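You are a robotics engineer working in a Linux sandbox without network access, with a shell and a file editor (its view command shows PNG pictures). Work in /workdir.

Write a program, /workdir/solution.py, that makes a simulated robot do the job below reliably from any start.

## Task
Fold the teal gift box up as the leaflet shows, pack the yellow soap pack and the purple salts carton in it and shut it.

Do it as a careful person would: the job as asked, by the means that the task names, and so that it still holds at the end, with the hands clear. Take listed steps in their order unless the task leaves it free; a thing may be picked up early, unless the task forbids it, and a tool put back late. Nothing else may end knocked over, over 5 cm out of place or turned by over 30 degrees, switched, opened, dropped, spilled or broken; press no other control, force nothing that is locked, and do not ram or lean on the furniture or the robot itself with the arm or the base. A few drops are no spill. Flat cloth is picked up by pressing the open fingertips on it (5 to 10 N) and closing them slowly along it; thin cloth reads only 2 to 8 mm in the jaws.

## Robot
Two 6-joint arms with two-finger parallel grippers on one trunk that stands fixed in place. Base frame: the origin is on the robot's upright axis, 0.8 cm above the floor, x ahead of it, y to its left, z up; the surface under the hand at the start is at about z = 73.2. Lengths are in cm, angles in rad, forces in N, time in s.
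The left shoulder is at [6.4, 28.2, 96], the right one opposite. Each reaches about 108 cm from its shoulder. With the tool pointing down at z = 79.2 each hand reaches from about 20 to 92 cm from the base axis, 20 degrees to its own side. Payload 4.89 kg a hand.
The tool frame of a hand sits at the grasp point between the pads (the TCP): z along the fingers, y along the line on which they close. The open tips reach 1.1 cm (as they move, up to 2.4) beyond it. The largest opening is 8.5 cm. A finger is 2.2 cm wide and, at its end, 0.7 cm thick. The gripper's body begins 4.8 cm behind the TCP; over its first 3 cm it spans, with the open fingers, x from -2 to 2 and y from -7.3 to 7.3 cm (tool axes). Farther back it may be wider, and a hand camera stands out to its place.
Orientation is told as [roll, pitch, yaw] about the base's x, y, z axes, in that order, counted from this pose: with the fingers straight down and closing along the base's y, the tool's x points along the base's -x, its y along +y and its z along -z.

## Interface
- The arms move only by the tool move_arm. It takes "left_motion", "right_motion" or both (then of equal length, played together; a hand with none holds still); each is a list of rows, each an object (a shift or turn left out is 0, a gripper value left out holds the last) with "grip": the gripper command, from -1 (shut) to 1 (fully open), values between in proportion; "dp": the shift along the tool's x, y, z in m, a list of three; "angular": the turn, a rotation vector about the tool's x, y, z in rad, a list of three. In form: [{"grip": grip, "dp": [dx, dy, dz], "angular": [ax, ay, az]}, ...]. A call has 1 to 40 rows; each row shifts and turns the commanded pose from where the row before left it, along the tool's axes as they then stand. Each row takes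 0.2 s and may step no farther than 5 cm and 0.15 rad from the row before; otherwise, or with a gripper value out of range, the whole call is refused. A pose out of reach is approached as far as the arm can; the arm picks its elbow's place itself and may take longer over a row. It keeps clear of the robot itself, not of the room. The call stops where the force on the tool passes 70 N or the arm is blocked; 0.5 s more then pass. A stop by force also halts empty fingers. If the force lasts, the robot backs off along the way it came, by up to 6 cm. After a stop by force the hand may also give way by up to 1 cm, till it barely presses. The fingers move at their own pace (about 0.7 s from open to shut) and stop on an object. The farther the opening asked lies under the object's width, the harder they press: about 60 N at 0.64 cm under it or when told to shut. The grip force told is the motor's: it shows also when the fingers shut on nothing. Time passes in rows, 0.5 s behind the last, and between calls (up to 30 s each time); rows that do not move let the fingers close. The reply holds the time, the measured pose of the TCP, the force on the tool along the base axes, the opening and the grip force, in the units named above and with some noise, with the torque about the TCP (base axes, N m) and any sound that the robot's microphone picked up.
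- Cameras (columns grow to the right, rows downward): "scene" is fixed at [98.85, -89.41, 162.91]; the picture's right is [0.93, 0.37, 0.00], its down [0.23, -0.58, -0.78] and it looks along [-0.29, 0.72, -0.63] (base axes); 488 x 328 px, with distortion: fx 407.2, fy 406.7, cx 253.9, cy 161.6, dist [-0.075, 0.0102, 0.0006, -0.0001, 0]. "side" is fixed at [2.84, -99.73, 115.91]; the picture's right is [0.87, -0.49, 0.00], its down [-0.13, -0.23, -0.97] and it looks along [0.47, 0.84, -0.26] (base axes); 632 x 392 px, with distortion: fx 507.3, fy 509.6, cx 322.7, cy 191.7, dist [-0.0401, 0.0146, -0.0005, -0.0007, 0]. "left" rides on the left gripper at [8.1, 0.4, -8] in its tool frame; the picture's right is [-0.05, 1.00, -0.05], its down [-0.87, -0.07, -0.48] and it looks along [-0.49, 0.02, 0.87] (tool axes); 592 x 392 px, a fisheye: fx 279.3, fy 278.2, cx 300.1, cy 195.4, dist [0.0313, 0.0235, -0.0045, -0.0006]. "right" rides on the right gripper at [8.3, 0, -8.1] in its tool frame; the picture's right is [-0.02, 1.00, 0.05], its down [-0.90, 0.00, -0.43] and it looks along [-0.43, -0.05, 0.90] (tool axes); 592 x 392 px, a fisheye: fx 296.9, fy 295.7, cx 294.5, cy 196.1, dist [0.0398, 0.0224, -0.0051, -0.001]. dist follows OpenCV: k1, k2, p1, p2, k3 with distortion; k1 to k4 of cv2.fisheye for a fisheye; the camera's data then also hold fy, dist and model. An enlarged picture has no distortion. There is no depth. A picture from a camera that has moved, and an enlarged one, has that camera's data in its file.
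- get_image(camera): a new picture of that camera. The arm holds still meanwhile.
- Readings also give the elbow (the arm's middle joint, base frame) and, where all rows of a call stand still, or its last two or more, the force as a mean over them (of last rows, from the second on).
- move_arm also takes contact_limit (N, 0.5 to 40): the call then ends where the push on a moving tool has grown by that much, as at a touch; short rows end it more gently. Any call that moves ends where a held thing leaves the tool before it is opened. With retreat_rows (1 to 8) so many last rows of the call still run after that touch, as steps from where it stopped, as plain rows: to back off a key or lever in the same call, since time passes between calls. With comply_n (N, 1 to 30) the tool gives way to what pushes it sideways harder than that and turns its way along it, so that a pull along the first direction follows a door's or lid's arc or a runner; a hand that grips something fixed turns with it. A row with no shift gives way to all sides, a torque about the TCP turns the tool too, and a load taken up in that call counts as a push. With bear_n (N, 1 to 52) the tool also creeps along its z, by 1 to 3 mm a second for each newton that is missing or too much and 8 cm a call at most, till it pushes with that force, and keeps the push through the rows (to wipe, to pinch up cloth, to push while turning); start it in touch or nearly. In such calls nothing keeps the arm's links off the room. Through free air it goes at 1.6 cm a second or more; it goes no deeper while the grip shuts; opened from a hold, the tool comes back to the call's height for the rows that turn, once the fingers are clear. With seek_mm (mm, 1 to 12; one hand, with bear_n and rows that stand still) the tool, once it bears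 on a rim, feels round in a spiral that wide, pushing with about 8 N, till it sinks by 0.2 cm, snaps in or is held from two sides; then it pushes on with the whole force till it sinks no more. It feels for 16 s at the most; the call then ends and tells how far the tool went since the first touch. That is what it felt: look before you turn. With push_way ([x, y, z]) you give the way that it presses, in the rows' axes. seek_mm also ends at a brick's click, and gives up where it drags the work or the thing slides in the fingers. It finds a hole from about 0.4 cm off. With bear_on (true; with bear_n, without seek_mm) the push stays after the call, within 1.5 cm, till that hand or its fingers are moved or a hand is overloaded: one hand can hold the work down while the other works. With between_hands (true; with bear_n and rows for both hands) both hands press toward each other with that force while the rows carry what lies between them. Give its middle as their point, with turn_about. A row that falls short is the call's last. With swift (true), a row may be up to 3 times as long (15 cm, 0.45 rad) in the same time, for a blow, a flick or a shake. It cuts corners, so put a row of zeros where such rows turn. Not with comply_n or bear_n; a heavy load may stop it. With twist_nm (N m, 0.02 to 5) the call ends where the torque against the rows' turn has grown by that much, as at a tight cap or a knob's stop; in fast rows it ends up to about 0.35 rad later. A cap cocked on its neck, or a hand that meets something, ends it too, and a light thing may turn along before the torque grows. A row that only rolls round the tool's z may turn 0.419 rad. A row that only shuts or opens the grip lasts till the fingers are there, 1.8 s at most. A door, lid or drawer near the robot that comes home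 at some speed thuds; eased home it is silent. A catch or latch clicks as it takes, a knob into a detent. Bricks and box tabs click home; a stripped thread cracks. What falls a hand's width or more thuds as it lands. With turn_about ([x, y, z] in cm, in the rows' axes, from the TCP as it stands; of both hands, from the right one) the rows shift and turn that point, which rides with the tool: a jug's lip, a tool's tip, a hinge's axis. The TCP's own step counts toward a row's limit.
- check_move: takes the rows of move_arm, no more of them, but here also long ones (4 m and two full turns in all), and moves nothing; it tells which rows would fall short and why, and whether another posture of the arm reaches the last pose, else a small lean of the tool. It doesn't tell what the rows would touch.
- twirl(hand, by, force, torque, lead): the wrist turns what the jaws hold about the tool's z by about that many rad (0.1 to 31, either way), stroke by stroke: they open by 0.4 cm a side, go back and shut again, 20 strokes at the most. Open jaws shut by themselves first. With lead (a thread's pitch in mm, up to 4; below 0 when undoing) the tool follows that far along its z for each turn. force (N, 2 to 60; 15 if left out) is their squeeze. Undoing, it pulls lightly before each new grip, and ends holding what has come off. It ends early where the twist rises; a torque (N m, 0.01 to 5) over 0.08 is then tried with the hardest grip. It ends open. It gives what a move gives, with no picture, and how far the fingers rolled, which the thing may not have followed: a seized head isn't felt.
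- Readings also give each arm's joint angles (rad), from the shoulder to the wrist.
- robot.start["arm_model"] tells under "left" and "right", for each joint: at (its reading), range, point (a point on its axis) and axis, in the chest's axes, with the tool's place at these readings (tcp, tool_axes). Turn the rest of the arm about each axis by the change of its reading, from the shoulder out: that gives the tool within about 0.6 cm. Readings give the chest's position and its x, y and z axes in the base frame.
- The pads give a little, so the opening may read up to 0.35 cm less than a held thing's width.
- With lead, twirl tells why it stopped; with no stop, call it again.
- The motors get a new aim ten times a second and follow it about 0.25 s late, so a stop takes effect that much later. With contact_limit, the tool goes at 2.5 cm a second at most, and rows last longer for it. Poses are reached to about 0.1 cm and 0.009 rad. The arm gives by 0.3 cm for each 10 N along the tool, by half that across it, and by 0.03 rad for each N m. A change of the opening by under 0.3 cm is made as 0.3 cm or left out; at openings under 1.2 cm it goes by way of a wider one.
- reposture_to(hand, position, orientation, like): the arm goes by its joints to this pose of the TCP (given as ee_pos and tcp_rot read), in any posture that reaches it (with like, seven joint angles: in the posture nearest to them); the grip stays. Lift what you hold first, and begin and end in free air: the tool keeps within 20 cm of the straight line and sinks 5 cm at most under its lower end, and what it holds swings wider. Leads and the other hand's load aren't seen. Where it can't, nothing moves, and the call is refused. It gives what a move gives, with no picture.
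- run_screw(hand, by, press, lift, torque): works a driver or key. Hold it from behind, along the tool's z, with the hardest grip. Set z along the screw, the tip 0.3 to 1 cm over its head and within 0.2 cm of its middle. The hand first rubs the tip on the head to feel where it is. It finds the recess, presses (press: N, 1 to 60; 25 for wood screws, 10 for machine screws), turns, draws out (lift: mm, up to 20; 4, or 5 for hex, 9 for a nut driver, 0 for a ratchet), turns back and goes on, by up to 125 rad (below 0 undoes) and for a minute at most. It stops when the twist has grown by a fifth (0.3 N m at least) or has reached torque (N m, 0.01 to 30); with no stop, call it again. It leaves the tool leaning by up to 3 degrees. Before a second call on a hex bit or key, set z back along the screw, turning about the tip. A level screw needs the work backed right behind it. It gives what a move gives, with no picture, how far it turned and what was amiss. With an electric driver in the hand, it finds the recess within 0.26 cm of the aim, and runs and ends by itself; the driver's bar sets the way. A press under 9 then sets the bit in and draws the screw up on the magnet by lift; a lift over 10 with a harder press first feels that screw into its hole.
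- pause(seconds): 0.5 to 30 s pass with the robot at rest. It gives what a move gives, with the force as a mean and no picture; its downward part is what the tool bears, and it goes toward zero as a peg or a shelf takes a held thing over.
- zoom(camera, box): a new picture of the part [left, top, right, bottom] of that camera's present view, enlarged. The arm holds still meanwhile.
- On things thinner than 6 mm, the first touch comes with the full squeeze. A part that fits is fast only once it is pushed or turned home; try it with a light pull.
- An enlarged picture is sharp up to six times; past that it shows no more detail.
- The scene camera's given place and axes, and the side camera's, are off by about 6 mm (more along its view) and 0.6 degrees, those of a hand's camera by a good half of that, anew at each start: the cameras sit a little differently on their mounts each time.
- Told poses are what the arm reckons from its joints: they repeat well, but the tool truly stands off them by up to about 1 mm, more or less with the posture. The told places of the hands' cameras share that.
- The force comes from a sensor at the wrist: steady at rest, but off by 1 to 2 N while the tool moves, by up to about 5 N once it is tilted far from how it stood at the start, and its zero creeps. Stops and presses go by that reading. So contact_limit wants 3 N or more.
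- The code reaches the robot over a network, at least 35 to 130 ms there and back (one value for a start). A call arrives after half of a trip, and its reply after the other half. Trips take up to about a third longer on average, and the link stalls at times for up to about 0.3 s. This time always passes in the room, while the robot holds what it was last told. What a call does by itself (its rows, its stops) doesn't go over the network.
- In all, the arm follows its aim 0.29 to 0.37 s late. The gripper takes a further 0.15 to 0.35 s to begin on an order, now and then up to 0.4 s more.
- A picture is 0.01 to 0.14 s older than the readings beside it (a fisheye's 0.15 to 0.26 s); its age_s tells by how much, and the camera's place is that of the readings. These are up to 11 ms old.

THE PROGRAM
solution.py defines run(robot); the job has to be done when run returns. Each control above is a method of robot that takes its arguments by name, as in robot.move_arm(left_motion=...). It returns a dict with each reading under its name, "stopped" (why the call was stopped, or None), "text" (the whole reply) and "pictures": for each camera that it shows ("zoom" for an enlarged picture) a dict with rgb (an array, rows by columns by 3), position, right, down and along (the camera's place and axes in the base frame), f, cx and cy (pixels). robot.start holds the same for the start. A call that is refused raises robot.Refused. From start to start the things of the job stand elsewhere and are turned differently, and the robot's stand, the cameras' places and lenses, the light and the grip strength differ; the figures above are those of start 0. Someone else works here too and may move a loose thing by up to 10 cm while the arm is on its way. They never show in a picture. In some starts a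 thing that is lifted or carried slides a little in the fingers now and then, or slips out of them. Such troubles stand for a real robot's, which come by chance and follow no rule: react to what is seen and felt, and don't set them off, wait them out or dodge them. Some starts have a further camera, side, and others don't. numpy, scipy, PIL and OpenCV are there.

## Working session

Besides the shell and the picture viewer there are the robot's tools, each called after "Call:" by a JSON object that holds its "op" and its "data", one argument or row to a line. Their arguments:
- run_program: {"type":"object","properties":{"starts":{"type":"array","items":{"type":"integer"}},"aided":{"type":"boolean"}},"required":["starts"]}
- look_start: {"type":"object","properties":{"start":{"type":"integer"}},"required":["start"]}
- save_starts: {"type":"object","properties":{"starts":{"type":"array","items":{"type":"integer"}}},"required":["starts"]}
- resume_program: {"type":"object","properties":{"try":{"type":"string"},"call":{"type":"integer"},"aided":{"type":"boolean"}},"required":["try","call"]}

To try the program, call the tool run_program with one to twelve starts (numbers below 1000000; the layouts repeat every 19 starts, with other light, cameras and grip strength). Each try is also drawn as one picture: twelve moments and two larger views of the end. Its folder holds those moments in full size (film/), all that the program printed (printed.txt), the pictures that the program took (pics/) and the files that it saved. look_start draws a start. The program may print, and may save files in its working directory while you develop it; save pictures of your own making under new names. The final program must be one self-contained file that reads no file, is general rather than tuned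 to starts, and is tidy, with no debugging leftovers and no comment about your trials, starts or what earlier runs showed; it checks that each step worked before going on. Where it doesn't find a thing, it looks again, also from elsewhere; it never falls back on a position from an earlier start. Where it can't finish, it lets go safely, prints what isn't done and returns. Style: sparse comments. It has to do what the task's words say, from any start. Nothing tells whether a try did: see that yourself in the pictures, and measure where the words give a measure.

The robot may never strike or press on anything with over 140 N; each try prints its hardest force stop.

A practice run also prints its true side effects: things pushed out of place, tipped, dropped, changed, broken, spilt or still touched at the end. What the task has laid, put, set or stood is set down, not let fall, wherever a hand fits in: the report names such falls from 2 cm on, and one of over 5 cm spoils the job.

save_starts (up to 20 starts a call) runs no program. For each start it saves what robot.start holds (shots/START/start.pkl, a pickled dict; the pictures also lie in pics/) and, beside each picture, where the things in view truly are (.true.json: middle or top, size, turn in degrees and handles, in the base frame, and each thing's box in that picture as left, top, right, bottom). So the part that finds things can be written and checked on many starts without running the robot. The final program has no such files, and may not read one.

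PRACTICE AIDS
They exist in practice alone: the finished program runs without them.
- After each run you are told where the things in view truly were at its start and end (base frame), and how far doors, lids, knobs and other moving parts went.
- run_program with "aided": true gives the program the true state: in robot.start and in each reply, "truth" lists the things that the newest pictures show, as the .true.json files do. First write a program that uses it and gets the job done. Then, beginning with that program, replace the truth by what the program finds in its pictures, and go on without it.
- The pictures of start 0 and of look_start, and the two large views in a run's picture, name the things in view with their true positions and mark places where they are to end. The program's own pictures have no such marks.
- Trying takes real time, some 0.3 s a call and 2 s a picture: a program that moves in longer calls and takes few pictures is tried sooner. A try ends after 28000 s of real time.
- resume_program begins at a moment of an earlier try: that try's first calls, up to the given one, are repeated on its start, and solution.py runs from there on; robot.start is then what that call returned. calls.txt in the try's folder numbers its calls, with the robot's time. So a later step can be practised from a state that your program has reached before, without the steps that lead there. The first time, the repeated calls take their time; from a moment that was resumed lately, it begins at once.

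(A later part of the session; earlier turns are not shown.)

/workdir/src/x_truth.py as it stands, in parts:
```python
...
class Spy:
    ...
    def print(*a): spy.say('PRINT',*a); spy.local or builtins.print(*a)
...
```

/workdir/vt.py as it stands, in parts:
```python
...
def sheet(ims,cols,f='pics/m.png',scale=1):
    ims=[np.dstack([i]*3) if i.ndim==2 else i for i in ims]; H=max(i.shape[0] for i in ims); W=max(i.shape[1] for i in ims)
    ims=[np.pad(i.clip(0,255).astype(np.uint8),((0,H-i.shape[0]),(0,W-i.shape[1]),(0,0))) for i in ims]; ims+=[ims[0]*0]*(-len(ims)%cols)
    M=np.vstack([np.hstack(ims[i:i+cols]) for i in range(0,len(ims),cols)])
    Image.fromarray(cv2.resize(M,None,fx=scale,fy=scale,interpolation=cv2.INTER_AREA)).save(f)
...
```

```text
truly, parts that move: teal gift box left back ear turns from 90 (shut) to 0 (open) degrees: 0 at the start, -70.7 to 149.2 on the way, 89.5 at the end; teal gift box left lid wing turns from 90 (shut) to 0 (open) degrees: 0 at the start, 0 to 161.4 on the way, 95.7 at the end; teal gift box left side turns from 90 (shut) to 0 (open) degrees: -0 at the start, -0 to 158.5 on the way, 89.7 at the end; teal gift box right side turns from 90 (shut) to 0 (open) degrees: -0 at the start, -0 to 157.7 on the way, 89.7 at the end; teal gift box right front ear turns from 90 (shut) to 0 (open) degrees: -0 at the start, -68.1 to 150.5 on the way, 89.6 at the end; teal gift box right back ear turns from 90 (shut) to 0 (open) degrees: 0 at the start, -68 to 147.6 on the way, 89.5 at the end; teal gift box back wall turns from 90 (shut) to 0 (open) degrees: -0 at the start, -1.1 to 90.5 on the way, 87.8 at the end; teal gift box lid turns from 90 (shut) to 0 (open) degrees: 0 at the start, -0.3 to 94.8 on the way, 94.8 at the end
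The box is folded, packed and shut.

start 115: the program ran to its end; ended at 614 s after 298 calls; force stops 0; side effects: none; picture: runs/061_start115/film.png
truly, at the start (base frame, cm): teal gift box middle [71.7, -4.0, 73.6], turned 102.0 degrees; yellow soap pack middle [67.4, 37.2, 74.5], turned -146.0 degrees; teal gift box inside top [71.6, -4.1, 73.8], turned 102.0 degrees; purple salts carton middle [74.1, -34.7, 74.4], turned 69.0 degrees; teal gift box left lid wing middle [53.4, -16.7, 73.6], turned to 0.0 degrees (shut 90.0, open 0.0); teal gift box right side middle [69.7, 5.6, 73.6], turned to -0.0 degrees (shut 90.0, open 0.0); teal gift box right front ear middle [79.8, 7.6, 73.6], turned to -0.0 degrees (shut 90.0, open 0.0); teal gift box left back ear middle [63.7, -15.7, 73.6], turned to 0.0 degrees (shut 90.0, open 0.0); teal gift box lid middle [52.0, -8.1, 73.6], turned to 0.0 degrees (shut 90.0, open 0.0); teal gift box right back ear middle [59.7, 3.5, 73.6], turned to 0.0 degrees (shut 90.0, open 0.0); teal gift box back wall middle [61.6, -6.1, 73.6], turned to -0.0 degrees (shut 90.0, open 0.0); teal gift box left side middle [73.7, -13.7, 73.6], turned to -0.0 degrees (shut 90.0, open 0.0); teal gift box lid flap middle [42.9, -10.0, 73.6], turned to 0.0 degrees (shut 90.0, open 0.0); towel middle [86.9, 48.6, 76.0], its own corners [[87.9, 39.3, 73.8], [93.1, 48.3, 73.8], [91.6, 60.0, 73.8], [82.0, 40.5, 76.7]], 20% lying open; teal gift box front wall middle [81.8, -2.0, 73.6], turned to -0.0 degrees (shut 90.0, open 0.0); teal gift box wall top middle [84.8, -1.3, 73.6], turned to -0.0 degrees (shut 90.0, open 0.0)
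truly, at the end (base frame, cm): teal gift box middle [59.2, 8.8, 73.6], turned -179.0 degrees; yellow soap pack middle [58.9, 11.3, 74.8], turned -178.0 degrees; teal gift box inside top [59.2, 8.6, 73.8], turned -179.0 degrees; purple salts carton middle [59.0, 5.6, 74.7], turned 1.0 degrees; teal gift box wall top middle [59.0, 16.2, 78.9], turned to 87.5 degrees (shut 90.0, open 0.0); teal gift box right back ear middle [55.1, 1.4, 76.3], turned to 89.5 degrees (shut 90.0, open 0.0); teal gift box right front ear middle [54.8, 16.1, 76.3], turned to 89.6 degrees (shut 90.0, open 0.0); teal gift box back wall middle [59.4, 1.1, 76.3], turned to 88.4 degrees (shut 90.0, open 0.0); teal gift box front wall middle [59.0, 16.5, 76.3], turned to 89.5 degrees (shut 90.0, open 0.0); teal gift box inner wall middle [59.0, 15.8, 76.3], turned to 91.7 degrees (shut 90.0, open 0.0); teal gift box right lid wing middle [52.7, 8.2, 76.6], turned to 95.3 degrees (shut 90.0, open 0.0); teal gift box lid flap middle [59.0, 15.4, 76.1], turned to 85.6 degrees (shut 90.0, open 0.0); teal gift box right side middle [52.0, 8.6, 76.3], turned to 89.7 degrees (shut 90.0, open 0.0); teal gift box lid middle [59.2, 8.2, 78.6], turned to 94.3 degrees (shut 90.0, open 0.0); teal gift box left back ear middle [63.6, 1.6, 76.3], turned to 89.5 degrees (shut 90.0, open 0.0); teal gift box left front ear middle [63.3, 16.3, 76.3], turned to 89.6 degrees (shut 90.0, open 0.0)
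truly, parts that move: teal gift box left lid wing turns from 90 (shut) to 0 (open) degrees: 0 at the start, 0 to 161.2 on the way, 95.6 at the end; teal gift box right side turns from 90 (shut) to 0 (open) degrees: -0 at the start, -0 to 158.2 on the way, 89.7 at the end; teal gift box right front ear turns from 90 (shut) to 0 (open) degrees: -0 at the start, -69.6 to 150.9 on the way, 89.6 at the end; teal gift box left back ear turns from 90 (shut) to 0 (open) degrees: 0 at the start, -70.3 to 149.5 on the way, 89.5 at the end; teal gift box lid turns from 90 (shut) to 0 (open) degrees: 0 at the start, -0.7 to 94.3 on the way, 94.3 at the end; teal gift box right back ear turns from 90 (shut) to 0 (open) degrees: 0 at the start, -69.5 to 149.4 on the way, 89.5 at the end; teal gift box back wall turns from 90 (shut) to 0 (open) degrees: -0 at the start, -1.1 to 90.5 on the way, 88.4 at the end; teal gift box left side turns from 90 (shut) to 0 (open) degrees: -0 at the start, -0 to 158.4 on the way, 89.7 at the end
The box is folded, packed and shut.

start 116: the program ran to its end; ended at 610 s after 297 calls; force stops 0; side effects: none; picture: runs/061_start116/film.png
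truly, at the start (base frame, cm): teal gift box middle [53.4, -2.3, 74.2], turned -60.0 degrees; yellow soap pack middle [66.1, 30.7, 74.9], turned 106.0 degrees; teal gift box inside top [53.5, -2.2, 74.3], turned -60.0 degrees; purple salts carton middle [57.3, -25.9, 75.0], turned 4.0 degrees; yellow t-shirt middle [83.0, -45.3, 77.8], its own corners (two of the hem, then the upper outer ends) [[91.3, -45.1, 74.6], [84.1, -45.8, 74.6], [79.3, -34.8, 74.6], [88.3, -53.1, 74.6]], the middle of its top edge [74.7, -42.4, 74.7], 20% lying open; teal gift box left lid wing middle [66.7, 15.5, 74.2], turned to 0.0 degrees (shut 90.0, open 0.0); teal gift box left back ear middle [57.3, 11.3, 74.2], turned to 0.0 degrees (shut 90.0, open 0.0); white washing tub middle [83.5, -44.4, 77.7], turned 86.0 degrees; teal gift box right side middle [58.3, -10.8, 74.2], turned to -0.0 degrees (shut 90.0, open 0.0); teal gift box lid middle [70.8, 7.8, 74.2], turned to 0.0 degrees (shut 90.0, open 0.0); teal gift box left side middle [48.5, 6.2, 74.2], turned to -0.0 degrees (shut 90.0, open 0.0); teal gift box back wall middle [62.3, 2.9, 74.2], turned to -0.0 degrees (shut 90.0, open 0.0); teal gift box right front ear middle [49.4, -16.0, 74.2], turned to -0.0 degrees (shut 90.0, open 0.0); teal gift box right back ear middle [67.2, -5.7, 74.2], turned to 0.0 degrees (shut 90.0, open 0.0); teal gift box lid flap middle [78.9, 12.5, 74.2], turned to 0.0 degrees (shut 90.0, open 0.0); teal gift box right lid wing middle [75.5, 0.4, 74.2], turned to 0.0 degrees (shut 90.0, open 0.0)
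truly, at the end (base frame, cm): teal gift box middle [53.9, -8.8, 74.2], turned -1.0 degrees; yellow soap pack middle [54.1, -11.4, 75.2], turned 178.0 degrees; teal gift box inside top [54.0, -8.7, 74.3], turned -1.0 degrees; purple salts carton middle [53.9, -5.8, 75.3], turned -1.0 degrees; teal gift box wall top middle [53.8, -16.2, 79.5], turned to 88.3 degrees (shut 90.0, open 0.0); teal gift box left back ear middle [49.9, -1.4, 76.9], turned to 89.5 degrees (shut 90.0, open 0.0); teal gift box left front ear middle [49.5, -16.1, 76.9], turned to 89.6 degrees (shut 90.0, open 0.0); teal gift box back wall middle [54.1, -1.1, 76.9], turned to 87.8 degrees (shut 90.0, open 0.0); teal gift box front wall middle [53.8, -16.5, 76.9], turned to 89.5 degrees (shut 90.0, open 0.0); teal gift box inner wall middle [53.8, -15.8, 76.9], turned to 90.9 degrees (shut 90.0, open 0.0); teal gift box left lid wing middle [47.4, -8.2, 77.2], turned to 94.8 degrees (shut 90.0, open 0.0); teal gift box lid flap middle [53.8, -15.3, 76.8], turned to 85.3 degrees (shut 90.0, open 0.0); teal gift box left side middle [46.8, -8.7, 76.9], turned to 89.7 degrees (shut 90.0, open 0.0); teal gift box lid middle [54.0, -8.1, 79.2], turned to 94.4 degrees (shut 90.0, open 0.0); teal gift box right back ear middle [58.4, -1.6, 76.9], turned to 89.5 degrees (shut 90.0, open 0.0); teal gift box right front ear middle [58.0, -16.3, 76.9], turned to 89.6 degrees (shut 90.0, open 0.0)
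truly, parts that move: teal gift box left lid wing turns from 90 (shut) to 0 (open) degrees: 0 at the start, 0 to 160 on the way, 94.8 at the end; teal gift box left back ear turns from 90 (shut) to 0 (open) degrees: 0 at the start, -68.5 to 148.4 on the way, 89.5 at the end; teal gift box right side turns from 90 (shut) to 0 (open) degrees: -0 at the start, -0 to 158.5 on the way, 89.7 at the end; teal gift box lid turns from 90 (shut) to 0 (open) degrees: 0 at the start, -0.6 to 94.4 on the way, 94.4 at the end; teal gift box left side turns from 90 (shut) to 0 (open) degrees: -0 at the start, -0 to 157.8 on the way, 89.7 at the end; teal gift box back wall turns from 90 (shut) to 0 (open) degrees: -0 at the start, -1.2 to 90.5 on the way, 87.8 at the end; teal gift box right front ear turns from 90 (shut) to 0 (open) degrees: -0 at the start, -70.8 to 150 on the way, 89.6 at the end; teal gift box right back ear turns from 90 (shut) to 0 (open) degrees: 0 at the start, -70.7 to 149.3 on the way, 89.5 at the end
The box is folded, packed and shut.

start 117: the program ran to its end; ended at 654 s after 321 calls; force stops 0; side effects: none; picture: runs/061_start117/film.png
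truly, at the start (base frame, cm): teal gift box middle [71.0, 6.3, 74.8], turned 103.0 degrees; yellow soap pack middle [70.9, 31.7, 75.6], turned -39.0 degrees; teal gift box inside top [70.8, 6.3, 75.0], turned 103.0 degrees; purple salts carton middle [66.5, -38.4, 75.6], turned -56.0 degrees; teal gift box left lid wing middle [53.0, -6.7, 74.8], turned to 0.0 degrees (shut 90.0, open 0.0); teal gift box left back ear middle [63.1, -5.5, 74.8], turned to 0.0 degrees (shut 90.0, open 0.0); teal gift box right back ear middle [58.8, 13.6, 74.8], turned to 0.0 degrees (shut 90.0, open 0.0); teal gift box lid middle [51.3, 1.8, 74.8], turned to 0.0 degrees (shut 90.0, open 0.0); teal gift box left side middle [73.1, -3.2, 74.8], turned to -0.0 degrees (shut 90.0, open 0.0); teal gift box right side middle [68.8, 15.9, 74.8], turned to -0.0 degrees (shut 90.0, open 0.0); teal gift box right lid wing middle [49.1, 10.3, 74.8], turned to 0.0 degrees (shut 90.0, open 0.0); teal gift box back wall middle [60.9, 4.0, 74.8], turned to -0.0 degrees (shut 90.0, open 0.0); teal gift box lid flap middle [42.2, -0.2, 74.8], turned to 0.0 degrees (shut 90.0, open 0.0); teal gift box right front ear middle [78.8, 18.2, 74.8], turned to -0.0 degrees (shut 90.0, open 0.0); teal gift box left front ear middle [83.1, -0.9, 74.8], turned to -0.0 degrees (shut 90.0, open 0.0); teal gift box front wall middle [81.0, 8.6, 74.8], turned to -0.0 degrees (shut 90.0, open 0.0)
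truly, at the end (base frame, cm): teal gift box middle [58.8, 6.2, 74.8], turned -179.0 degrees; yellow soap pack middle [58.6, 8.9, 75.9], turned 1.0 degrees; teal gift box inside top [58.8, 6.1, 75.0], turned -179.0 degrees; purple salts carton middle [58.7, 3.3, 75.9], turned 1.0 degrees; teal gift box wall top middle [58.6, 13.6, 80.1], turned to 89.6 degrees (shut 90.0, open 0.0); teal gift box right back ear middle [54.7, -1.2, 77.5], turned to 89.5 degrees (shut 90.0, open 0.0); teal gift box right front ear middle [54.4, 13.5, 77.5], turned to 89.6 degrees (shut 90.0, open 0.0); teal gift box back wall middle [58.9, -1.5, 77.5], turned to 88.5 degrees (shut 90.0, open 0.0); teal gift box front wall middle [58.6, 13.9, 77.5], turned to 89.5 degrees (shut 90.0, open 0.0); teal gift box right lid wing middle [52.3, 5.7, 77.8], turned to 96.1 degrees (shut 90.0, open 0.0); teal gift box inner wall middle [58.6, 13.2, 77.5], turned to 89.6 degrees (shut 90.0, open 0.0); teal gift box right side middle [51.6, 6.1, 77.5], turned to 89.7 degrees (shut 90.0, open 0.0); teal gift box lid flap middle [58.6, 12.8, 77.3], turned to 85.7 degrees (shut 90.0, open 0.0); teal gift box lid middle [58.8, 5.6, 79.8], turned to 94.2 degrees (shut 90.0, open 0.0); teal gift box left back ear middle [63.1, -1.0, 77.5], turned to 89.5 degrees (shut 90.0, open 0.0); teal gift box left front ear middle [62.8, 13.7, 77.5], turned to 89.6 degrees (shut 90.0, open 0.0)
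truly, parts that move: teal gift box left lid wing turns from 90 (shut) to 0 (open) degrees: 0 at the start, 0 to 161.6 on the way, 95.9 at the end; teal gift box left back ear turns from 90 (shut) to 0 (open) degrees: 0 at the start, -70.9 to 150.2 on the way, 89.5 at the end; teal gift box right back ear turns from 90 (shut) to 0 (open) degrees: 0 at the start, -68.6 to 148.6 on the way, 89.5 at the end; teal gift box lid turns from 90 (shut) to 0 (open) degrees: 0 at the start, -1.3 to 94.2 on the way, 94.2 at the end; teal gift box left side turns from 90 (shut) to 0 (open) degrees: -0 at the start, -0 to 158.6 on the way, 90.1 at the end; teal gift box right side turns from 90 (shut) to 0 (open) degrees: -0 at the start, -0 to 157.9 on the way, 89.7 at the end; teal gift box right lid wing turns from 90 (shut) to 0 (open) degrees: 0 at the start, 0 to 162.1 on the way, 96.1 at the end; teal gift box back wall turns from 90 (shut) to 0 (open) degrees: -0 at the start, -1.4 to 90.5 on the way, 88.5 at the end
The box is folded, packed and shut.

start 118: the program ran to its end; ended at 736 s after 372 calls; force stops 0; side effects: none; picture: runs/061_start118/film.png
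truly, at the start (base frame, cm): teal gift box middle [64.8, 5.5, 73.5], turned 156.0 degrees; yellow soap pack middle [65.4, 36.6, 74.3], turned 93.0 degrees; teal gift box inside top [64.8, 5.3, 73.7], turned 156.0 degrees; purple salts carton middle [62.3, -34.4, 74.3], turned -117.0 degrees; teal gift box left lid wing middle [64.6, -16.7, 73.5], turned to 0.0 degrees (shut 90.0, open 0.0); teal gift box lid flap middle [53.0, -21.5, 73.5], turned to 0.0 degrees (shut 90.0, open 0.0); teal gift box lid middle [56.7, -12.9, 73.5], turned to 0.0 degrees (shut 90.0, open 0.0); teal gift box left back ear middle [69.7, -7.8, 73.5], turned to 0.0 degrees (shut 90.0, open 0.0); teal gift box right lid wing middle [48.6, -9.7, 73.5], turned to 0.0 degrees (shut 90.0, open 0.0); teal gift box back wall middle [60.7, -4.0, 73.5], turned to -0.0 degrees (shut 90.0, open 0.0); teal gift box right front ear middle [60.0, 18.8, 73.5], turned to -0.0 degrees (shut 90.0, open 0.0); teal gift box right side middle [55.8, 9.4, 73.5], turned to -0.0 degrees (shut 90.0, open 0.0); teal gift box right back ear middle [51.7, 0.0, 73.5], turned to 0.0 degrees (shut 90.0, open 0.0); yellow t-shirt middle [85.7, -48.6, 77.2], its own corners (two of the hem, then the upper outer ends) [[94.0, -48.5, 73.9], [86.8, -49.0, 73.9], [82.4, -37.9, 73.9], [90.8, -56.5, 73.9]], the middle of its top edge [77.6, -45.3, 74.1], 20% lying open; teal gift box left side middle [73.8, 1.5, 73.5], turned to -0.0 degrees (shut 90.0, open 0.0); teal gift box front wall middle [69.0, 14.9, 73.5], turned to -0.0 degrees (shut 90.0, open 0.0)
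truly, at the end (base frame, cm): teal gift box middle [59.4, 8.7, 73.5], turned 179.0 degrees; yellow soap pack middle [59.3, 11.5, 74.6], turned 179.0 degrees; teal gift box inside top [59.4, 8.5, 73.7], turned 179.0 degrees; purple salts carton middle [59.4, 6.2, 74.6], turned 179.0 degrees; teal gift box wall top middle [59.5, 16.1, 78.8], turned to 87.6 degrees (shut 90.0, open 0.0); teal gift box right back ear middle [55.1, 1.4, 76.2], turned to 89.5 degrees (shut 90.0, open 0.0); teal gift box right front ear middle [55.2, 16.1, 76.2], turned to 89.6 degrees (shut 90.0, open 0.0); teal gift box back wall middle [59.3, 1.0, 76.2], turned to 87.8 degrees (shut 90.0, open 0.0); teal gift box front wall middle [59.5, 16.4, 76.2], turned to 89.5 degrees (shut 90.0, open 0.0); teal gift box inner wall middle [59.5, 15.7, 76.2], turned to 91.6 degrees (shut 90.0, open 0.0); teal gift box right lid wing middle [52.9, 8.3, 76.5], turned to 95.1 degrees (shut 90.0, open 0.0); teal gift box lid flap middle [59.4, 15.2, 76.0], turned to 85.2 degrees (shut 90.0, open 0.0); teal gift box right side middle [52.2, 8.8, 76.2], turned to 89.7 degrees (shut 90.0, open 0.0); teal gift box lid middle [59.4, 8.0, 78.5], turned to 94.6 degrees (shut 90.0, open 0.0); teal gift box left back ear middle [63.5, 1.3, 76.2], turned to 89.5 degrees (shut 90.0, open 0.0); teal gift box left front ear middle [63.7, 16.0, 76.2], turned to 89.6 degrees (shut 90.0, open 0.0)
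truly, parts that move: teal gift box left lid wing turns from 90 (shut) to 0 (open) degrees: 0 at the start, 0 to 161.5 on the way, 95.7 at the end; teal gift box lid flap turns from 90 (shut) to 0 (open) degrees: 0 at the start, 0 to 106.2 on the way, 85.2 at the end; teal gift box lid turns from 90 (shut) to 0 (open) degrees: 0 at the start, -0.3 to 94.6 on the way, 94.6 at the end; teal gift box left back ear turns from 90 (shut) to 0 (open) degrees: 0 at the start, -68.5 to 149.5 on the way, 89.5 at the end; teal gift box right lid wing turns from 90 (shut) to 0 (open) degrees: 0 at the start, 0 to 160.4 on the way, 95.1 at the end; teal gift box back wall turns from 90 (shut) to 0 (open) degrees: -0 at the start, -0.3 to 90.5 on the way, 87.8 at the end; teal gift box right front ear turns from 90 (shut) to 0 (open) degrees: -0 at the start, -68.1 to 150.9 on the way, 89.6 at the end; teal gift box right side turns from 90 (shut) to 0 (open) degrees: -0 at the start, -0 to 157.6 on the way, 89.7 at the end
pack the salts: the right hand was stopped (stopped in row 3 (right hand): the held thing left the tool; the commanded pose is now the measured one)
The box is folded, packed and shut.

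start 119: the program ran to its end; ended at 643 s after 327 calls; force stops 0; side effects: none; picture: runs/061_start119/film.png
truly, at the start (base frame, cm): teal gift box middle [57.6, 23.4, 74.8], turned 97.0 degrees; yellow soap pack middle [48.2, 40.3, 75.6], turned -52.0 degrees; teal gift box inside top [57.4, 23.3, 75.0], turned 97.0 degrees; purple salts carton middle [55.5, -29.7, 75.6], turned 22.0 degrees; teal gift box right back ear middle [46.2, 31.8, 74.8], turned to 0.0 degrees (shut 90.0, open 0.0); teal gift box right lid wing middle [36.2, 29.5, 74.8], turned to 0.0 degrees (shut 90.0, open 0.0); teal gift box right side middle [56.4, 33.1, 74.8], turned to -0.0 degrees (shut 90.0, open 0.0); teal gift box back wall middle [47.3, 22.1, 74.8], turned to -0.0 degrees (shut 90.0, open 0.0); teal gift box lid middle [37.6, 20.9, 74.8], turned to 0.0 degrees (shut 90.0, open 0.0); teal gift box lid flap middle [28.3, 19.8, 74.8], turned to 0.0 degrees (shut 90.0, open 0.0); teal gift box left side middle [58.7, 13.6, 74.8], turned to -0.0 degrees (shut 90.0, open 0.0); teal gift box right front ear middle [66.5, 34.3, 74.8], turned to -0.0 degrees (shut 90.0, open 0.0); teal gift box left lid wing middle [38.3, 12.2, 74.8], turned to 0.0 degrees (shut 90.0, open 0.0); teal gift box left back ear middle [48.6, 12.4, 74.8], turned to 0.0 degrees (shut 90.0, open 0.0); gift box leaflet middle [90.2, 6.2, 87.9], turned -86.0 degrees; teal gift box left front ear middle [68.9, 14.9, 74.8], turned to -0.0 degrees (shut 90.0, open 0.0)
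truly, at the end (base frame, cm): teal gift box middle [50.0, 11.9, 74.8], turned -179.0 degrees; yellow soap pack middle [50.0, 14.5, 75.9], turned 1.0 degrees; teal gift box inside top [50.0, 11.7, 75.0], turned -179.0 degrees; purple salts carton middle [49.9, 9.1, 75.9], turned 1.0 degrees; teal gift box wall top middle [49.9, 19.2, 80.1], turned to 88.9 degrees (shut 90.0, open 0.0); teal gift box right back ear middle [45.9, 4.5, 77.5], turned to 89.5 degrees (shut 90.0, open 0.0); teal gift box right front ear middle [45.7, 19.2, 77.5], turned to 89.6 degrees (shut 90.0, open 0.0); teal gift box back wall middle [50.1, 4.1, 77.5], turned to 88.2 degrees (shut 90.0, open 0.0); teal gift box front wall middle [49.9, 19.6, 77.5], turned to 89.5 degrees (shut 90.0, open 0.0); teal gift box inner wall middle [49.9, 18.9, 77.5], turned to 90.3 degrees (shut 90.0, open 0.0); teal gift box right lid wing middle [43.5, 11.4, 77.8], turned to 95.2 degrees (shut 90.0, open 0.0); teal gift box lid flap middle [49.9, 18.4, 77.3], turned to 85.4 degrees (shut 90.0, open 0.0); teal gift box right side middle [42.9, 11.8, 77.5], turned to 89.7 degrees (shut 90.0, open 0.0); teal gift box lid middle [50.0, 11.2, 79.8], turned to 94.5 degrees (shut 90.0, open 0.0); teal gift box left back ear middle [54.3, 4.6, 77.5], turned to 89.5 degrees (shut 90.0, open 0.0); teal gift box left front ear middle [54.2, 19.3, 77.5], turned to 89.6 degrees (shut 90.0, open 0.0)
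truly, parts that move: teal gift box right back ear turns from 90 (shut) to 0 (open) degrees: 0 at the start, -70.4 to 150.7 on the way, 89.5 at the end; teal gift box right lid wing turns from 90 (shut) to 0 (open) degrees: 0 at the start, 0 to 160.7 on the way, 95.2 at the end; teal gift box right side turns from 90 (shut) to 0 (open) degrees: -0 at the start, -0 to 158.4 on the way, 89.7 at the end; teal gift box back wall turns from 90 (shut) to 0 (open) degrees: -0 at the start, -1.3 to 90.5 on the way, 88.2 at the end; teal gift box lid turns from 90 (shut) to 0 (open) degrees: 0 at the start, -0.3 to 94.5 on the way, 94.5 at the end; teal gift box lid flap turns from 90 (shut) to 0 (open) degrees: 0 at the start, 0 to 107.9 on the way, 85.4 at the end; teal gift box left side turns from 90 (shut) to 0 (open) degrees: -0 at the start, -0 to 158.8 on the way, 89.7 at the end; teal gift box right front ear turns from 90 (shut) to 0 (open) degrees: -0 at the start, -70.4 to 152 on the way, 89.6 at the end
The box is folded, packed and shut.

start 120: the program ran to its end; ended at 590 s after 270 calls; force stops 0; side effects: none; picture: runs/061_start120/film.png
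truly, at the start (base frame, cm): teal gift box middle [77.5, 10.1, 74.6], turned 84.0 degrees; yellow soap pack middle [68.5, 44.7, 75.4], turned -149.0 degrees; teal gift box inside top [77.3, 10.1, 74.7], turned 84.0 degrees; purple salts carton middle [82.3, -27.8, 75.4], turned 157.0 degrees; teal gift box right back ear middle [68.2, 20.8, 74.6], turned to 0.0 degrees (shut 90.0, open 0.0); teal gift box right side middle [78.4, 19.8, 74.6], turned to -0.0 degrees (shut 90.0, open 0.0); teal gift box right lid wing middle [58.0, 20.7, 74.6], turned to 0.0 degrees (shut 90.0, open 0.0); teal gift box back wall middle [67.2, 11.1, 74.6], turned to -0.0 degrees (shut 90.0, open 0.0); teal gift box right front ear middle [88.6, 18.8, 74.6], turned to -0.0 degrees (shut 90.0, open 0.0); teal gift box lid middle [57.5, 12.0, 74.6], turned to 0.0 degrees (shut 90.0, open 0.0); teal gift box left lid wing middle [56.3, 3.4, 74.6], turned to 0.0 degrees (shut 90.0, open 0.0); teal gift box left back ear middle [66.3, 1.3, 74.6], turned to 0.0 degrees (shut 90.0, open 0.0); teal gift box front wall middle [87.8, 9.1, 74.6], turned to -0.0 degrees (shut 90.0, open 0.0); teal gift box lid flap middle [48.2, 12.9, 74.6], turned to 0.0 degrees (shut 90.0, open 0.0); teal gift box wall top middle [90.7, 8.8, 74.6], turned to -0.0 degrees (shut 90.0, open 0.0); teal gift box left side middle [76.5, 0.3, 74.6], turned to -0.0 degrees (shut 90.0, open 0.0)
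truly, at the end (base frame, cm): teal gift box middle [64.1, -1.7, 74.6], turned -1.0 degrees; yellow soap pack middle [63.9, -4.2, 75.7], turned 179.0 degrees; teal gift box inside top [64.1, -1.6, 74.7], turned -1.0 degrees; purple salts carton middle [64.1, 1.4, 75.7], turned 179.0 degrees; teal gift box wall top middle [63.9, -9.1, 79.9], turned to 87.6 degrees (shut 90.0, open 0.0); teal gift box left front ear middle [59.7, -9.0, 77.3], turned to 89.6 degrees (shut 90.0, open 0.0); teal gift box left back ear middle [60.0, 5.7, 77.3], turned to 89.6 degrees (shut 90.0, open 0.0); teal gift box front wall middle [63.9, -9.4, 77.3], turned to 89.5 degrees (shut 90.0, open 0.0); teal gift box back wall middle [64.2, 6.0, 77.3], turned to 89.2 degrees (shut 90.0, open 0.0); teal gift box inner wall middle [63.9, -8.7, 77.3], turned to 91.6 degrees (shut 90.0, open 0.0); teal gift box left lid wing middle [57.5, -1.3, 77.5], turned to 95.1 degrees (shut 90.0, open 0.0); teal gift box lid flap middle [63.9, -8.3, 77.0], turned to 86.5 degrees (shut 90.0, open 0.0); teal gift box left side middle [56.9, -1.6, 77.3], turned to 89.6 degrees (shut 90.0, open 0.0); teal gift box lid middle [64.1, -1.2, 79.6], turned to 93.5 degrees (shut 90.0, open 0.0); teal gift box right front ear middle [68.2, -9.2, 77.3], turned to 89.6 degrees (shut 90.0, open 0.0); teal gift box right back ear middle [68.4, 5.5, 77.3], turned to 89.6 degrees (shut 90.0, open 0.0)
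truly, parts that move: teal gift box right back ear turns from 90 (shut) to 0 (open) degrees: 0 at the start, -70.3 to 148.9 on the way, 89.6 at the end; teal gift box right side turns from 90 (shut) to 0 (open) degrees: -0 at the start, -0 to 158.4 on the way, 89.6 at the end; teal gift box right lid wing turns from 90 (shut) to 0 (open) degrees: 0 at the start, 0 to 161.6 on the way, 95.8 at the end; teal gift box back wall turns from 90 (shut) to 0 (open) degrees: -0 at the start, -1.2 to 90.5 on the way, 89.2 at the end; teal gift box right front ear turns from 90 (shut) to 0 (open) degrees: -0 at the start, -70.4 to 149.1 on the way, 89.6 at the end; teal gift box lid turns from 90 (shut) to 0 (open) degrees: 0 at the start, -0.3 to 93.5 on the way, 93.5 at the end; teal gift box left lid wing turns from 90 (shut) to 0 (open) degrees: 0 at the start, 0 to 160.4 on the way, 95.1 at the end; teal gift box left back ear turns from 90 (shut) to 0 (open) degrees: 0 at the start, -62 to 148 on the way, 89.6 at the end
The box is folded, packed and shut.

start 123: the program ran to its end; ended at 627 s after 301 calls; force stops 0; side effects: none; picture: runs/061_start123/film.png
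truly, at the start (base frame, cm): teal gift box middle [59.9, 6.1, 74.1], turned 41.0 degrees; yellow soap pack middle [59.9, 37.8, 74.9], turned -28.0 degrees; teal gift box inside top [59.8, 6.3, 74.2], turned 41.0 degrees; purple salts carton middle [71.3, -31.0, 74.9], turned 79.0 degrees; teal gift box left front ear middle [59.2, -8.0, 74.1], turned to -0.0 degrees (shut 90.0, open 0.0); teal gift box inner wall middle [70.6, -6.1, 74.1], turned to 0.0 degrees (shut 90.0, open 0.0); teal gift box wall top middle [68.6, -3.9, 74.1], turned to -0.0 degrees (shut 90.0, open 0.0); teal gift box front wall middle [66.7, -1.6, 74.1], turned to -0.0 degrees (shut 90.0, open 0.0); teal gift box right lid wing middle [53.0, 27.3, 74.1], turned to 0.0 degrees (shut 90.0, open 0.0); teal gift box right back ear middle [60.5, 20.3, 74.1], turned to 0.0 degrees (shut 90.0, open 0.0); teal gift box lid middle [46.6, 21.3, 74.1], turned to 0.0 degrees (shut 90.0, open 0.0); teal gift box left side middle [52.5, -0.3, 74.1], turned to -0.0 degrees (shut 90.0, open 0.0); yellow t-shirt middle [92.2, -41.5, 77.7], its own corners (two of the hem, then the upper outer ends) [[100.4, -40.4, 74.5], [93.3, -41.8, 74.5], [87.5, -31.4, 74.4], [98.2, -48.7, 74.4]], the middle of its top edge [83.7, -39.3, 74.6], 20% lying open; teal gift box lid flap middle [40.5, 28.3, 74.1], turned to 0.0 degrees (shut 90.0, open 0.0); teal gift box back wall middle [53.1, 13.9, 74.1], turned to -0.0 degrees (shut 90.0, open 0.0); white washing tub middle [92.5, -40.5, 77.4], turned 92.0 degrees
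truly, at the end (base frame, cm): teal gift box middle [59.0, -8.7, 74.1], turned -1.0 degrees; yellow soap pack middle [58.9, -11.4, 75.2], turned -1.0 degrees; teal gift box inside top [59.0, -8.6, 74.2], turned -1.0 degrees; purple salts carton middle [58.9, -6.0, 75.2], turned -2.0 degrees; teal gift box wall top middle [58.8, -16.1, 79.4], turned to 87.4 degrees (shut 90.0, open 0.0); teal gift box left back ear middle [55.0, -1.3, 76.7], turned to 89.5 degrees (shut 90.0, open 0.0); teal gift box left front ear middle [54.6, -16.0, 76.7], turned to 89.6 degrees (shut 90.0, open 0.0); teal gift box back wall middle [59.2, -1.0, 76.7], turned to 87.8 degrees (shut 90.0, open 0.0); teal gift box front wall middle [58.8, -16.4, 76.7], turned to 89.5 degrees (shut 90.0, open 0.0); teal gift box inner wall middle [58.8, -15.7, 76.8], turned to 91.8 degrees (shut 90.0, open 0.0); teal gift box left lid wing middle [52.5, -8.1, 77.1], turned to 95.3 degrees (shut 90.0, open 0.0); teal gift box lid flap middle [58.8, -15.3, 76.7], turned to 85.4 degrees (shut 90.0, open 0.0); teal gift box left side middle [51.8, -8.6, 76.7], turned to 89.7 degrees (shut 90.0, open 0.0); teal gift box lid middle [59.0, -8.0, 79.1], turned to 94.4 degrees (shut 90.0, open 0.0); teal gift box right back ear middle [63.4, -1.5, 76.7], turned to 89.5 degrees (shut 90.0, open 0.0); teal gift box right front ear middle [63.0, -16.2, 76.7], turned to 89.6 degrees (shut 90.0, open 0.0)
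truly, parts that move: teal gift box left front ear turns from 90 (shut) to 0 (open) degrees: -0 at the start, -70.2 to 150.7 on the way, 89.6 at the end; teal gift box inner wall turns from 90 (shut) to 0 (open) degrees: 0 at the start, 0 to 127.2 on the way, 91.8 at the end; teal gift box wall top turns from 90 (shut) to 0 (open) degrees: -0 at the start, -0 to 88.4 on the way, 87.4 at the end; teal gift box front wall turns from 90 (shut) to 0 (open) degrees: -0 at the start, -0 to 90.5 on the way, 89.5 at the end; teal gift box right lid wing turns from 90 (shut) to 0 (open) degrees: 0 at the start, 0 to 161.7 on the way, 95.9 at the end; teal gift box right back ear turns from 90 (shut) to 0 (open) degrees: 0 at the start, -72.3 to 149.1 on the way, 89.5 at the end; teal gift box lid turns from 90 (shut) to 0 (open) degrees: 0 at the start, -0.3 to 94.4 on the way, 94.4 at the end; teal gift box left side turns from 90 (shut) to 0 (open) degrees: -0 at the start, -0 to 158.4 on the way, 89.7 at the end
The box is folded, packed and shut.

start 125: the program ran to its end; ended at 673 s after 322 calls; force stops 0; side effects: none; picture: runs/061_start125/film.png
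truly, at the start (base frame, cm): teal gift box middle [56.3, 9.0, 74.3], turned 85.0 degrees; yellow soap pack middle [67.4, 25.3, 75.1], turned -4.0 degrees; teal gift box inside top [56.1, 9.0, 74.5], turned 85.0 degrees; purple salts carton middle [52.6, -42.6, 75.1], turned 3.0 degrees; teal gift box right front ear middle [67.4, 17.8, 74.3], turned to -0.0 degrees (shut 90.0, open 0.0); teal gift box right side middle [57.2, 18.8, 74.3], turned to -0.0 degrees (shut 90.0, open 0.0); teal gift box front wall middle [66.6, 8.1, 74.3], turned to -0.0 degrees (shut 90.0, open 0.0); teal gift box wall top middle [69.6, 7.8, 74.3], turned to -0.0 degrees (shut 90.0, open 0.0); towel middle [81.5, 37.5, 76.8], its own corners [[81.6, 28.2, 74.5], [87.7, 36.6, 74.5], [87.4, 48.4, 74.5], [75.8, 30.0, 77.5]], 20% lying open; teal gift box inner wall middle [72.5, 7.5, 74.3], turned to 0.0 degrees (shut 90.0, open 0.0); teal gift box right back ear middle [47.0, 19.7, 74.3], turned to 0.0 degrees (shut 90.0, open 0.0); teal gift box back wall middle [46.0, 10.0, 74.3], turned to -0.0 degrees (shut 90.0, open 0.0); teal gift box left front ear middle [65.6, -1.7, 74.3], turned to -0.0 degrees (shut 90.0, open 0.0); teal gift box left side middle [55.4, -0.7, 74.3], turned to -0.0 degrees (shut 90.0, open 0.0); gift box leaflet middle [94.6, -8.4, 87.5], turned -93.0 degrees; teal gift box right lid wing middle [36.8, 19.6, 74.3], turned to 0.0 degrees (shut 90.0, open 0.0)
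truly, at the end (base frame, cm): teal gift box middle [55.8, -11.4, 74.3], turned -2.0 degrees; yellow soap pack middle [55.8, -14.3, 75.4], turned -2.0 degrees; teal gift box inside top [55.8, -11.3, 74.5], turned -2.0 degrees; purple salts carton middle [55.8, -8.9, 75.4], turned -2.0 degrees; teal gift box wall top middle [55.6, -18.8, 79.7], turned to 88.2 degrees (shut 90.0, open 0.0); teal gift box left back ear middle [51.8, -4.0, 77.0], turned to 89.6 degrees (shut 90.0, open 0.0); teal gift box left front ear middle [51.4, -18.7, 77.0], turned to 89.6 degrees (shut 90.0, open 0.0); teal gift box back wall middle [56.1, -3.7, 77.0], turned to 89.0 degrees (shut 90.0, open 0.0); teal gift box front wall middle [55.6, -19.1, 77.0], turned to 89.5 degrees (shut 90.0, open 0.0); teal gift box inner wall middle [55.6, -18.4, 77.0], turned to 91.0 degrees (shut 90.0, open 0.0); teal gift box left lid wing middle [49.3, -10.9, 77.3], turned to 95.6 degrees (shut 90.0, open 0.0); teal gift box lid flap middle [55.6, -18.0, 76.8], turned to 86.3 degrees (shut 90.0, open 0.0); teal gift box left side middle [48.7, -11.2, 77.0], turned to 89.6 degrees (shut 90.0, open 0.0); teal gift box lid middle [55.9, -10.9, 79.3], turned to 93.6 degrees (shut 90.0, open 0.0); teal gift box right back ear middle [60.3, -4.2, 77.0], turned to 89.6 degrees (shut 90.0, open 0.0); teal gift box right front ear middle [59.8, -18.9, 77.0], turned to 89.6 degrees (shut 90.0, open 0.0)
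truly, parts that move: teal gift box right front ear turns from 90 (shut) to 0 (open) degrees: -0 at the start, -71.4 to 149.6 on the way, 89.6 at the end; teal gift box right side turns from 90 (shut) to 0 (open) degrees: -0 at the start, -0 to 158.7 on the way, 89.6 at the end; teal gift box front wall turns from 90 (shut) to 0 (open) degrees: -0 at the start, -0 to 90.5 on the way, 89.5 at the end; teal gift box wall top turns from 90 (shut) to 0 (open) degrees: -0 at the start, -0 to 89.6 on the way, 88.2 at the end; teal gift box inner wall turns from 90 (shut) to 0 (open) degrees: 0 at the start, 0 to 126.9 on the way, 91 at the end; teal gift box right back ear turns from 90 (shut) to 0 (open) degrees: 0 at the start, -71.4 to 148.9 on the way, 89.6 at the end; teal gift box back wall turns from 90 (shut) to 0 (open) degrees: -0 at the start, -1.2 to 90.5 on the way, 89 at the end; teal gift box left front ear turns from 90 (shut) to 0 (open) degrees: -0 at the start, -69.7 to 150.1 on the way, 89.6 at the end
pack the soap: the left hand was stopped (stopped in row 5 (left hand): the held thing left the tool; the commanded pose is now the measured one)
The box is folded, packed and shut.

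start 130: the program ran to its end; ended at 637 s after 298 calls; force stops 0; side effects: none; picture: runs/061_start130/film.png
truly, at the start (base frame, cm): teal gift box middle [77.0, 4.2, 74.9], turned 45.0 degrees; yellow soap pack middle [65.2, -36.9, 75.8], turned -35.0 degrees; teal gift box inside top [76.9, 4.3, 75.1], turned 45.0 degrees; purple salts carton middle [70.3, 34.0, 75.7], turned 163.0 degrees; teal gift box lid flap middle [56.3, 25.1, 74.9], turned to 0.0 degrees (shut 90.0, open 0.0); teal gift box left lid wing middle [56.4, 12.6, 74.9], turned to 0.0 degrees (shut 90.0, open 0.0); teal gift box lid middle [62.8, 18.5, 74.9], turned to 0.0 degrees (shut 90.0, open 0.0); teal gift box right lid wing middle [68.8, 24.8, 74.9], turned to 0.0 degrees (shut 90.0, open 0.0); teal gift box left back ear middle [62.8, 4.6, 74.9], turned to 0.0 degrees (shut 90.0, open 0.0); teal gift box back wall middle [69.7, 11.5, 74.9], turned to -0.0 degrees (shut 90.0, open 0.0); teal gift box right back ear middle [76.7, 18.4, 74.9], turned to 0.0 degrees (shut 90.0, open 0.0); teal gift box left side middle [70.0, -2.7, 74.9], turned to -0.0 degrees (shut 90.0, open 0.0); teal gift box left front ear middle [77.3, -10.0, 74.9], turned to -0.0 degrees (shut 90.0, open 0.0); yellow t-shirt middle [90.3, -46.9, 78.6], its own corners (two of the hem, then the upper outer ends) [[98.6, -47.0, 75.3], [91.4, -47.4, 75.3], [87.1, -36.2, 75.3], [95.3, -54.9, 75.3]], the middle of its top edge [82.2, -43.5, 75.5], 20% lying open; white washing tub middle [90.8, -45.9, 78.3], turned 84.0 degrees; teal gift box right side middle [84.0, 11.1, 74.9], turned to -0.0 degrees (shut 90.0, open 0.0)
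truly, at the end (base frame, cm): teal gift box middle [59.0, -9.0, 74.9], turned -1.0 degrees; yellow soap pack middle [59.0, -11.6, 76.1], turned -1.0 degrees; teal gift box inside top [59.0, -8.9, 75.1], turned -1.0 degrees; purple salts carton middle [59.0, -6.2, 76.0], turned 179.0 degrees; teal gift box wall top middle [58.9, -16.4, 80.2], turned to 90.1 degrees (shut 90.0, open 0.0); teal gift box left front ear middle [54.7, -16.3, 77.6], turned to 89.6 degrees (shut 90.0, open 0.0); teal gift box left back ear middle [54.9, -1.6, 77.6], turned to 89.5 degrees (shut 90.0, open 0.0); teal gift box front wall middle [58.9, -16.7, 77.6], turned to 89.5 degrees (shut 90.0, open 0.0); teal gift box back wall middle [59.1, -1.3, 77.6], turned to 87.8 degrees (shut 90.0, open 0.0); teal gift box inner wall middle [58.9, -16.0, 77.6], turned to 89.1 degrees (shut 90.0, open 0.0); teal gift box left lid wing middle [52.5, -8.5, 77.9], turned to 93.4 degrees (shut 90.0, open 0.0); teal gift box lid flap middle [58.9, -15.5, 77.4], turned to 84.9 degrees (shut 90.0, open 0.0); teal gift box left side middle [51.9, -8.9, 77.6], turned to 89.7 degrees (shut 90.0, open 0.0); teal gift box lid middle [59.0, -8.3, 79.9], turned to 94.8 degrees (shut 90.0, open 0.0); teal gift box right front ear middle [63.2, -16.4, 77.6], turned to 89.6 degrees (shut 90.0, open 0.0); teal gift box right back ear middle [63.4, -1.7, 77.6], turned to 89.5 degrees (shut 90.0, open 0.0)
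truly, parts that move: teal gift box lid flap turns from 90 (shut) to 0 (open) degrees: 0 at the start, 0 to 110.3 on the way, 84.9 at the end; teal gift box left lid wing turns from 90 (shut) to 0 (open) degrees: 0 at the start, 0 to 157.9 on the way, 93.4 at the end; teal gift box lid turns from 90 (shut) to 0 (open) degrees: 0 at the start, -0.4 to 94.8 on the way, 94.8 at the end; teal gift box right lid wing turns from 90 (shut) to 0 (open) degrees: 0 at the start, 0 to 161 on the way, 95.2 at the end; teal gift box left back ear turns from 90 (shut) to 0 (open) degrees: 0 at the start, -61.7 to 149 on the way, 89.5 at the end; teal gift box back wall turns from 90 (shut) to 0 (open) degrees: -0 at the start, -0.9 to 90.5 on the way, 87.8 at the end; teal gift box right back ear turns from 90 (shut) to 0 (open) degrees: 0 at the start, -68.6 to 148.9 on the way, 89.5 at the end; teal gift box left side turns from 90 (shut) to 0 (open) degrees: -0 at the start, -0 to 155.7 on the way, 89.7 at the end
The box is folded, packed and shut.
```

```bash
cd /workdir && cmp solution.py final_v2.py && echo same && wc -l solution.py && ls runs | grep '^061' && cat vt.py | head -40 && ls runs/061_start113* | head -20
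```

```text
same
1422 solution.py
061_start112
061_start113
061_start114
061_start115
061_start116
061_start117
061_start118
061_start119
061_start120
061_start123
061_start125
061_start130
import pickle,json,glob,time,sys
import numpy as np
np.set_printoptions(precision=2,suppress=True,linewidth=200)
import os
PARTS=[p for p in('a_core','b_box','b_see','b_item','c_fold','d_pack','e_plan','f_job') if os.path.exists(f'/workdir/src/{p}.py')]
for f in PARTS: exec(compile(open(f'/workdir/src/{f}.py').read(),f'src/{f}.py','exec'))
from PIL import Image
def pic(f):
    c=json.load(open(f.replace('.png','.json')))
    for k in('position','right','down','along'): c[k]=np.array(c[k])
    c['rgb']=np.array(Image.open(f).convert('RGB')); return c
def truth(n):
    th={}
    for f in glob.glob(f'shots/{n}/pics/*.true.json'):
        for t in json.load(open(f))['things']: th[t['name'].replace('teal gift box ','')]=t
    return th
def sheet(ims,cols,f='pics/m.png',scale=1):
    ims=[np.dstack([i]*3) if i.ndim==2 else i for i in ims]; H=max(i.shape[0] for i in ims); W=max(i.shape[1] for i in ims)
    ims=[np.pad(i.clip(0,255).astype(np.uint8),((0,H-i.shape[0]),(0,W-i.shape[1]),(0,0))) for i in ims]; ims+=[ims[0]*0]*(-len(ims)%cols)
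    M=np.vstack([np.hstack(ims[i:i+cols]) for i in range(0,len(ims),cols)])
    Image.fromarray(cv2.resize(M,None,fx=scale,fy=scale,interpolation=cv2.INTER_AREA)).save(f)
def true_box(things):
    """least squares over all flat pivots"""
    P={'left lid wing':(-6.71,20.1),'right lid wing':(6.71,20.1),'lid':(0,12.98),'lid flap':(0,27.28),'back wall':(0,7.65),'front wall':(0,-7.65),'wall top':(0,-12.96),'inner wall':(0,-13.63),'left side':(-7.15,0),'right side':(7.15,0)}
    a,b=[],[]
    for t in things:
        n=t['name'].replace('teal gift box ','')
        if n in P and 'pivot' in t: a.append(P[n]); b.append(t['pivot'][:2])
        if n=='teal gift box': a.append((0,0)); b.append(t['centre'][:2])
    a=np.array(a)@[1,1j]; b=np.array(b)@[1,1j]; r=np.sum((b-b.mean())*np.conj(a-a.mean())); r/=abs(r); o=b.mean()-r*a.mean()
    return vec(o.real,o.imag,np.degrees(np.angle(r)))
def call_pics(d):
    ns=[int(l.split()[0]) for l in open(d+'/calls.txt') if 'get_image' in l or 'zoom' in l]
    return dict(zip(ns,[f for f in sorted(glob.glob(d+'/pics/*.png')) if '/000_' not in f]))
def box_of(s):
    b=Box(s['origin'],s['yaw']); b.mirror=s['mirror']; b.angles=dict(s['angles']); return b
def views_of(d,r,k=2):
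    P=call_pics(d); fs=[P[n] for n in sorted(P) if n<=r['n']][-k:]
    return [View(pic(f),r['after']['mounts'][f[:-4].split('_')[-1]]) for f in fs]
def overlay(v,b,rim=True):
calls.txt
film
film.png
pics
printed.txt
solution.py
```

```bash
cd /workdir && for s in 113 118 125; do echo "== $s"; cat runs/061_start${s}*/printed.txt; done; grep -n '#' solution.py | head -40
```

```text
== 113
set the salts carton aside: the salts carton is not squarely in the jaws
The box is folded, packed and shut.
== 118
pack the salts: the right hand was stopped (stopped in row 3 (right hand): the held thing left the tool; the commanded pose is now the measured one)
The box is folded, packed and shut.
== 125
pack the soap: the left hand was stopped (stopped in row 5 (left hand): the held thing left the tool; the commanded pose is now the measured one)
The box is folded, packed and shut.
70:# A hand as balls in its tool frame: x, y, z and radius.
599:        # The table's left end adjoins the room's wall, and the left wrist stands out toward it.
```

```bash
cd /workdir && python3 -c "
exec(open('vt.py').read())
ims=[]
for d in sorted(glob.glob('runs/061_start*')):
    f=sorted(glob.glob(d+'/pics/*.png'))[-1]; print(f, open(d+'/printed.txt').read().strip().splitlines()[-1])
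    ims.append(np.array(Image.open(f).convert('RGB')))
sheet(ims,4,scale=.6)
"; for d in runs/061_start*; do cmp $d/solution.py solution.py; done
```

```text
runs/061_start112/pics/345_right.png The box is folded, packed and shut.
runs/061_start113/pics/415_right.png The box is folded, packed and shut.
runs/061_start114/pics/318_right.png The box is folded, packed and shut.
runs/061_start115/pics/343_right.png The box is folded, packed and shut.
runs/061_start116/pics/342_right.png The box is folded, packed and shut.
runs/061_start117/pics/369_right.png The box is folded, packed and shut.
runs/061_start118/pics/421_right.png The box is folded, packed and shut.
runs/061_start119/pics/376_right.png The box is folded, packed and shut.
runs/061_start120/pics/314_right.png The box is folded, packed and shut.
runs/061_start123/pics/346_right.png The box is folded, packed and shut.
runs/061_start125/pics/367_right.png The box is folded, packed and shut.
runs/061_start130/pics/343_right.png The box is folded, packed and shut.
```

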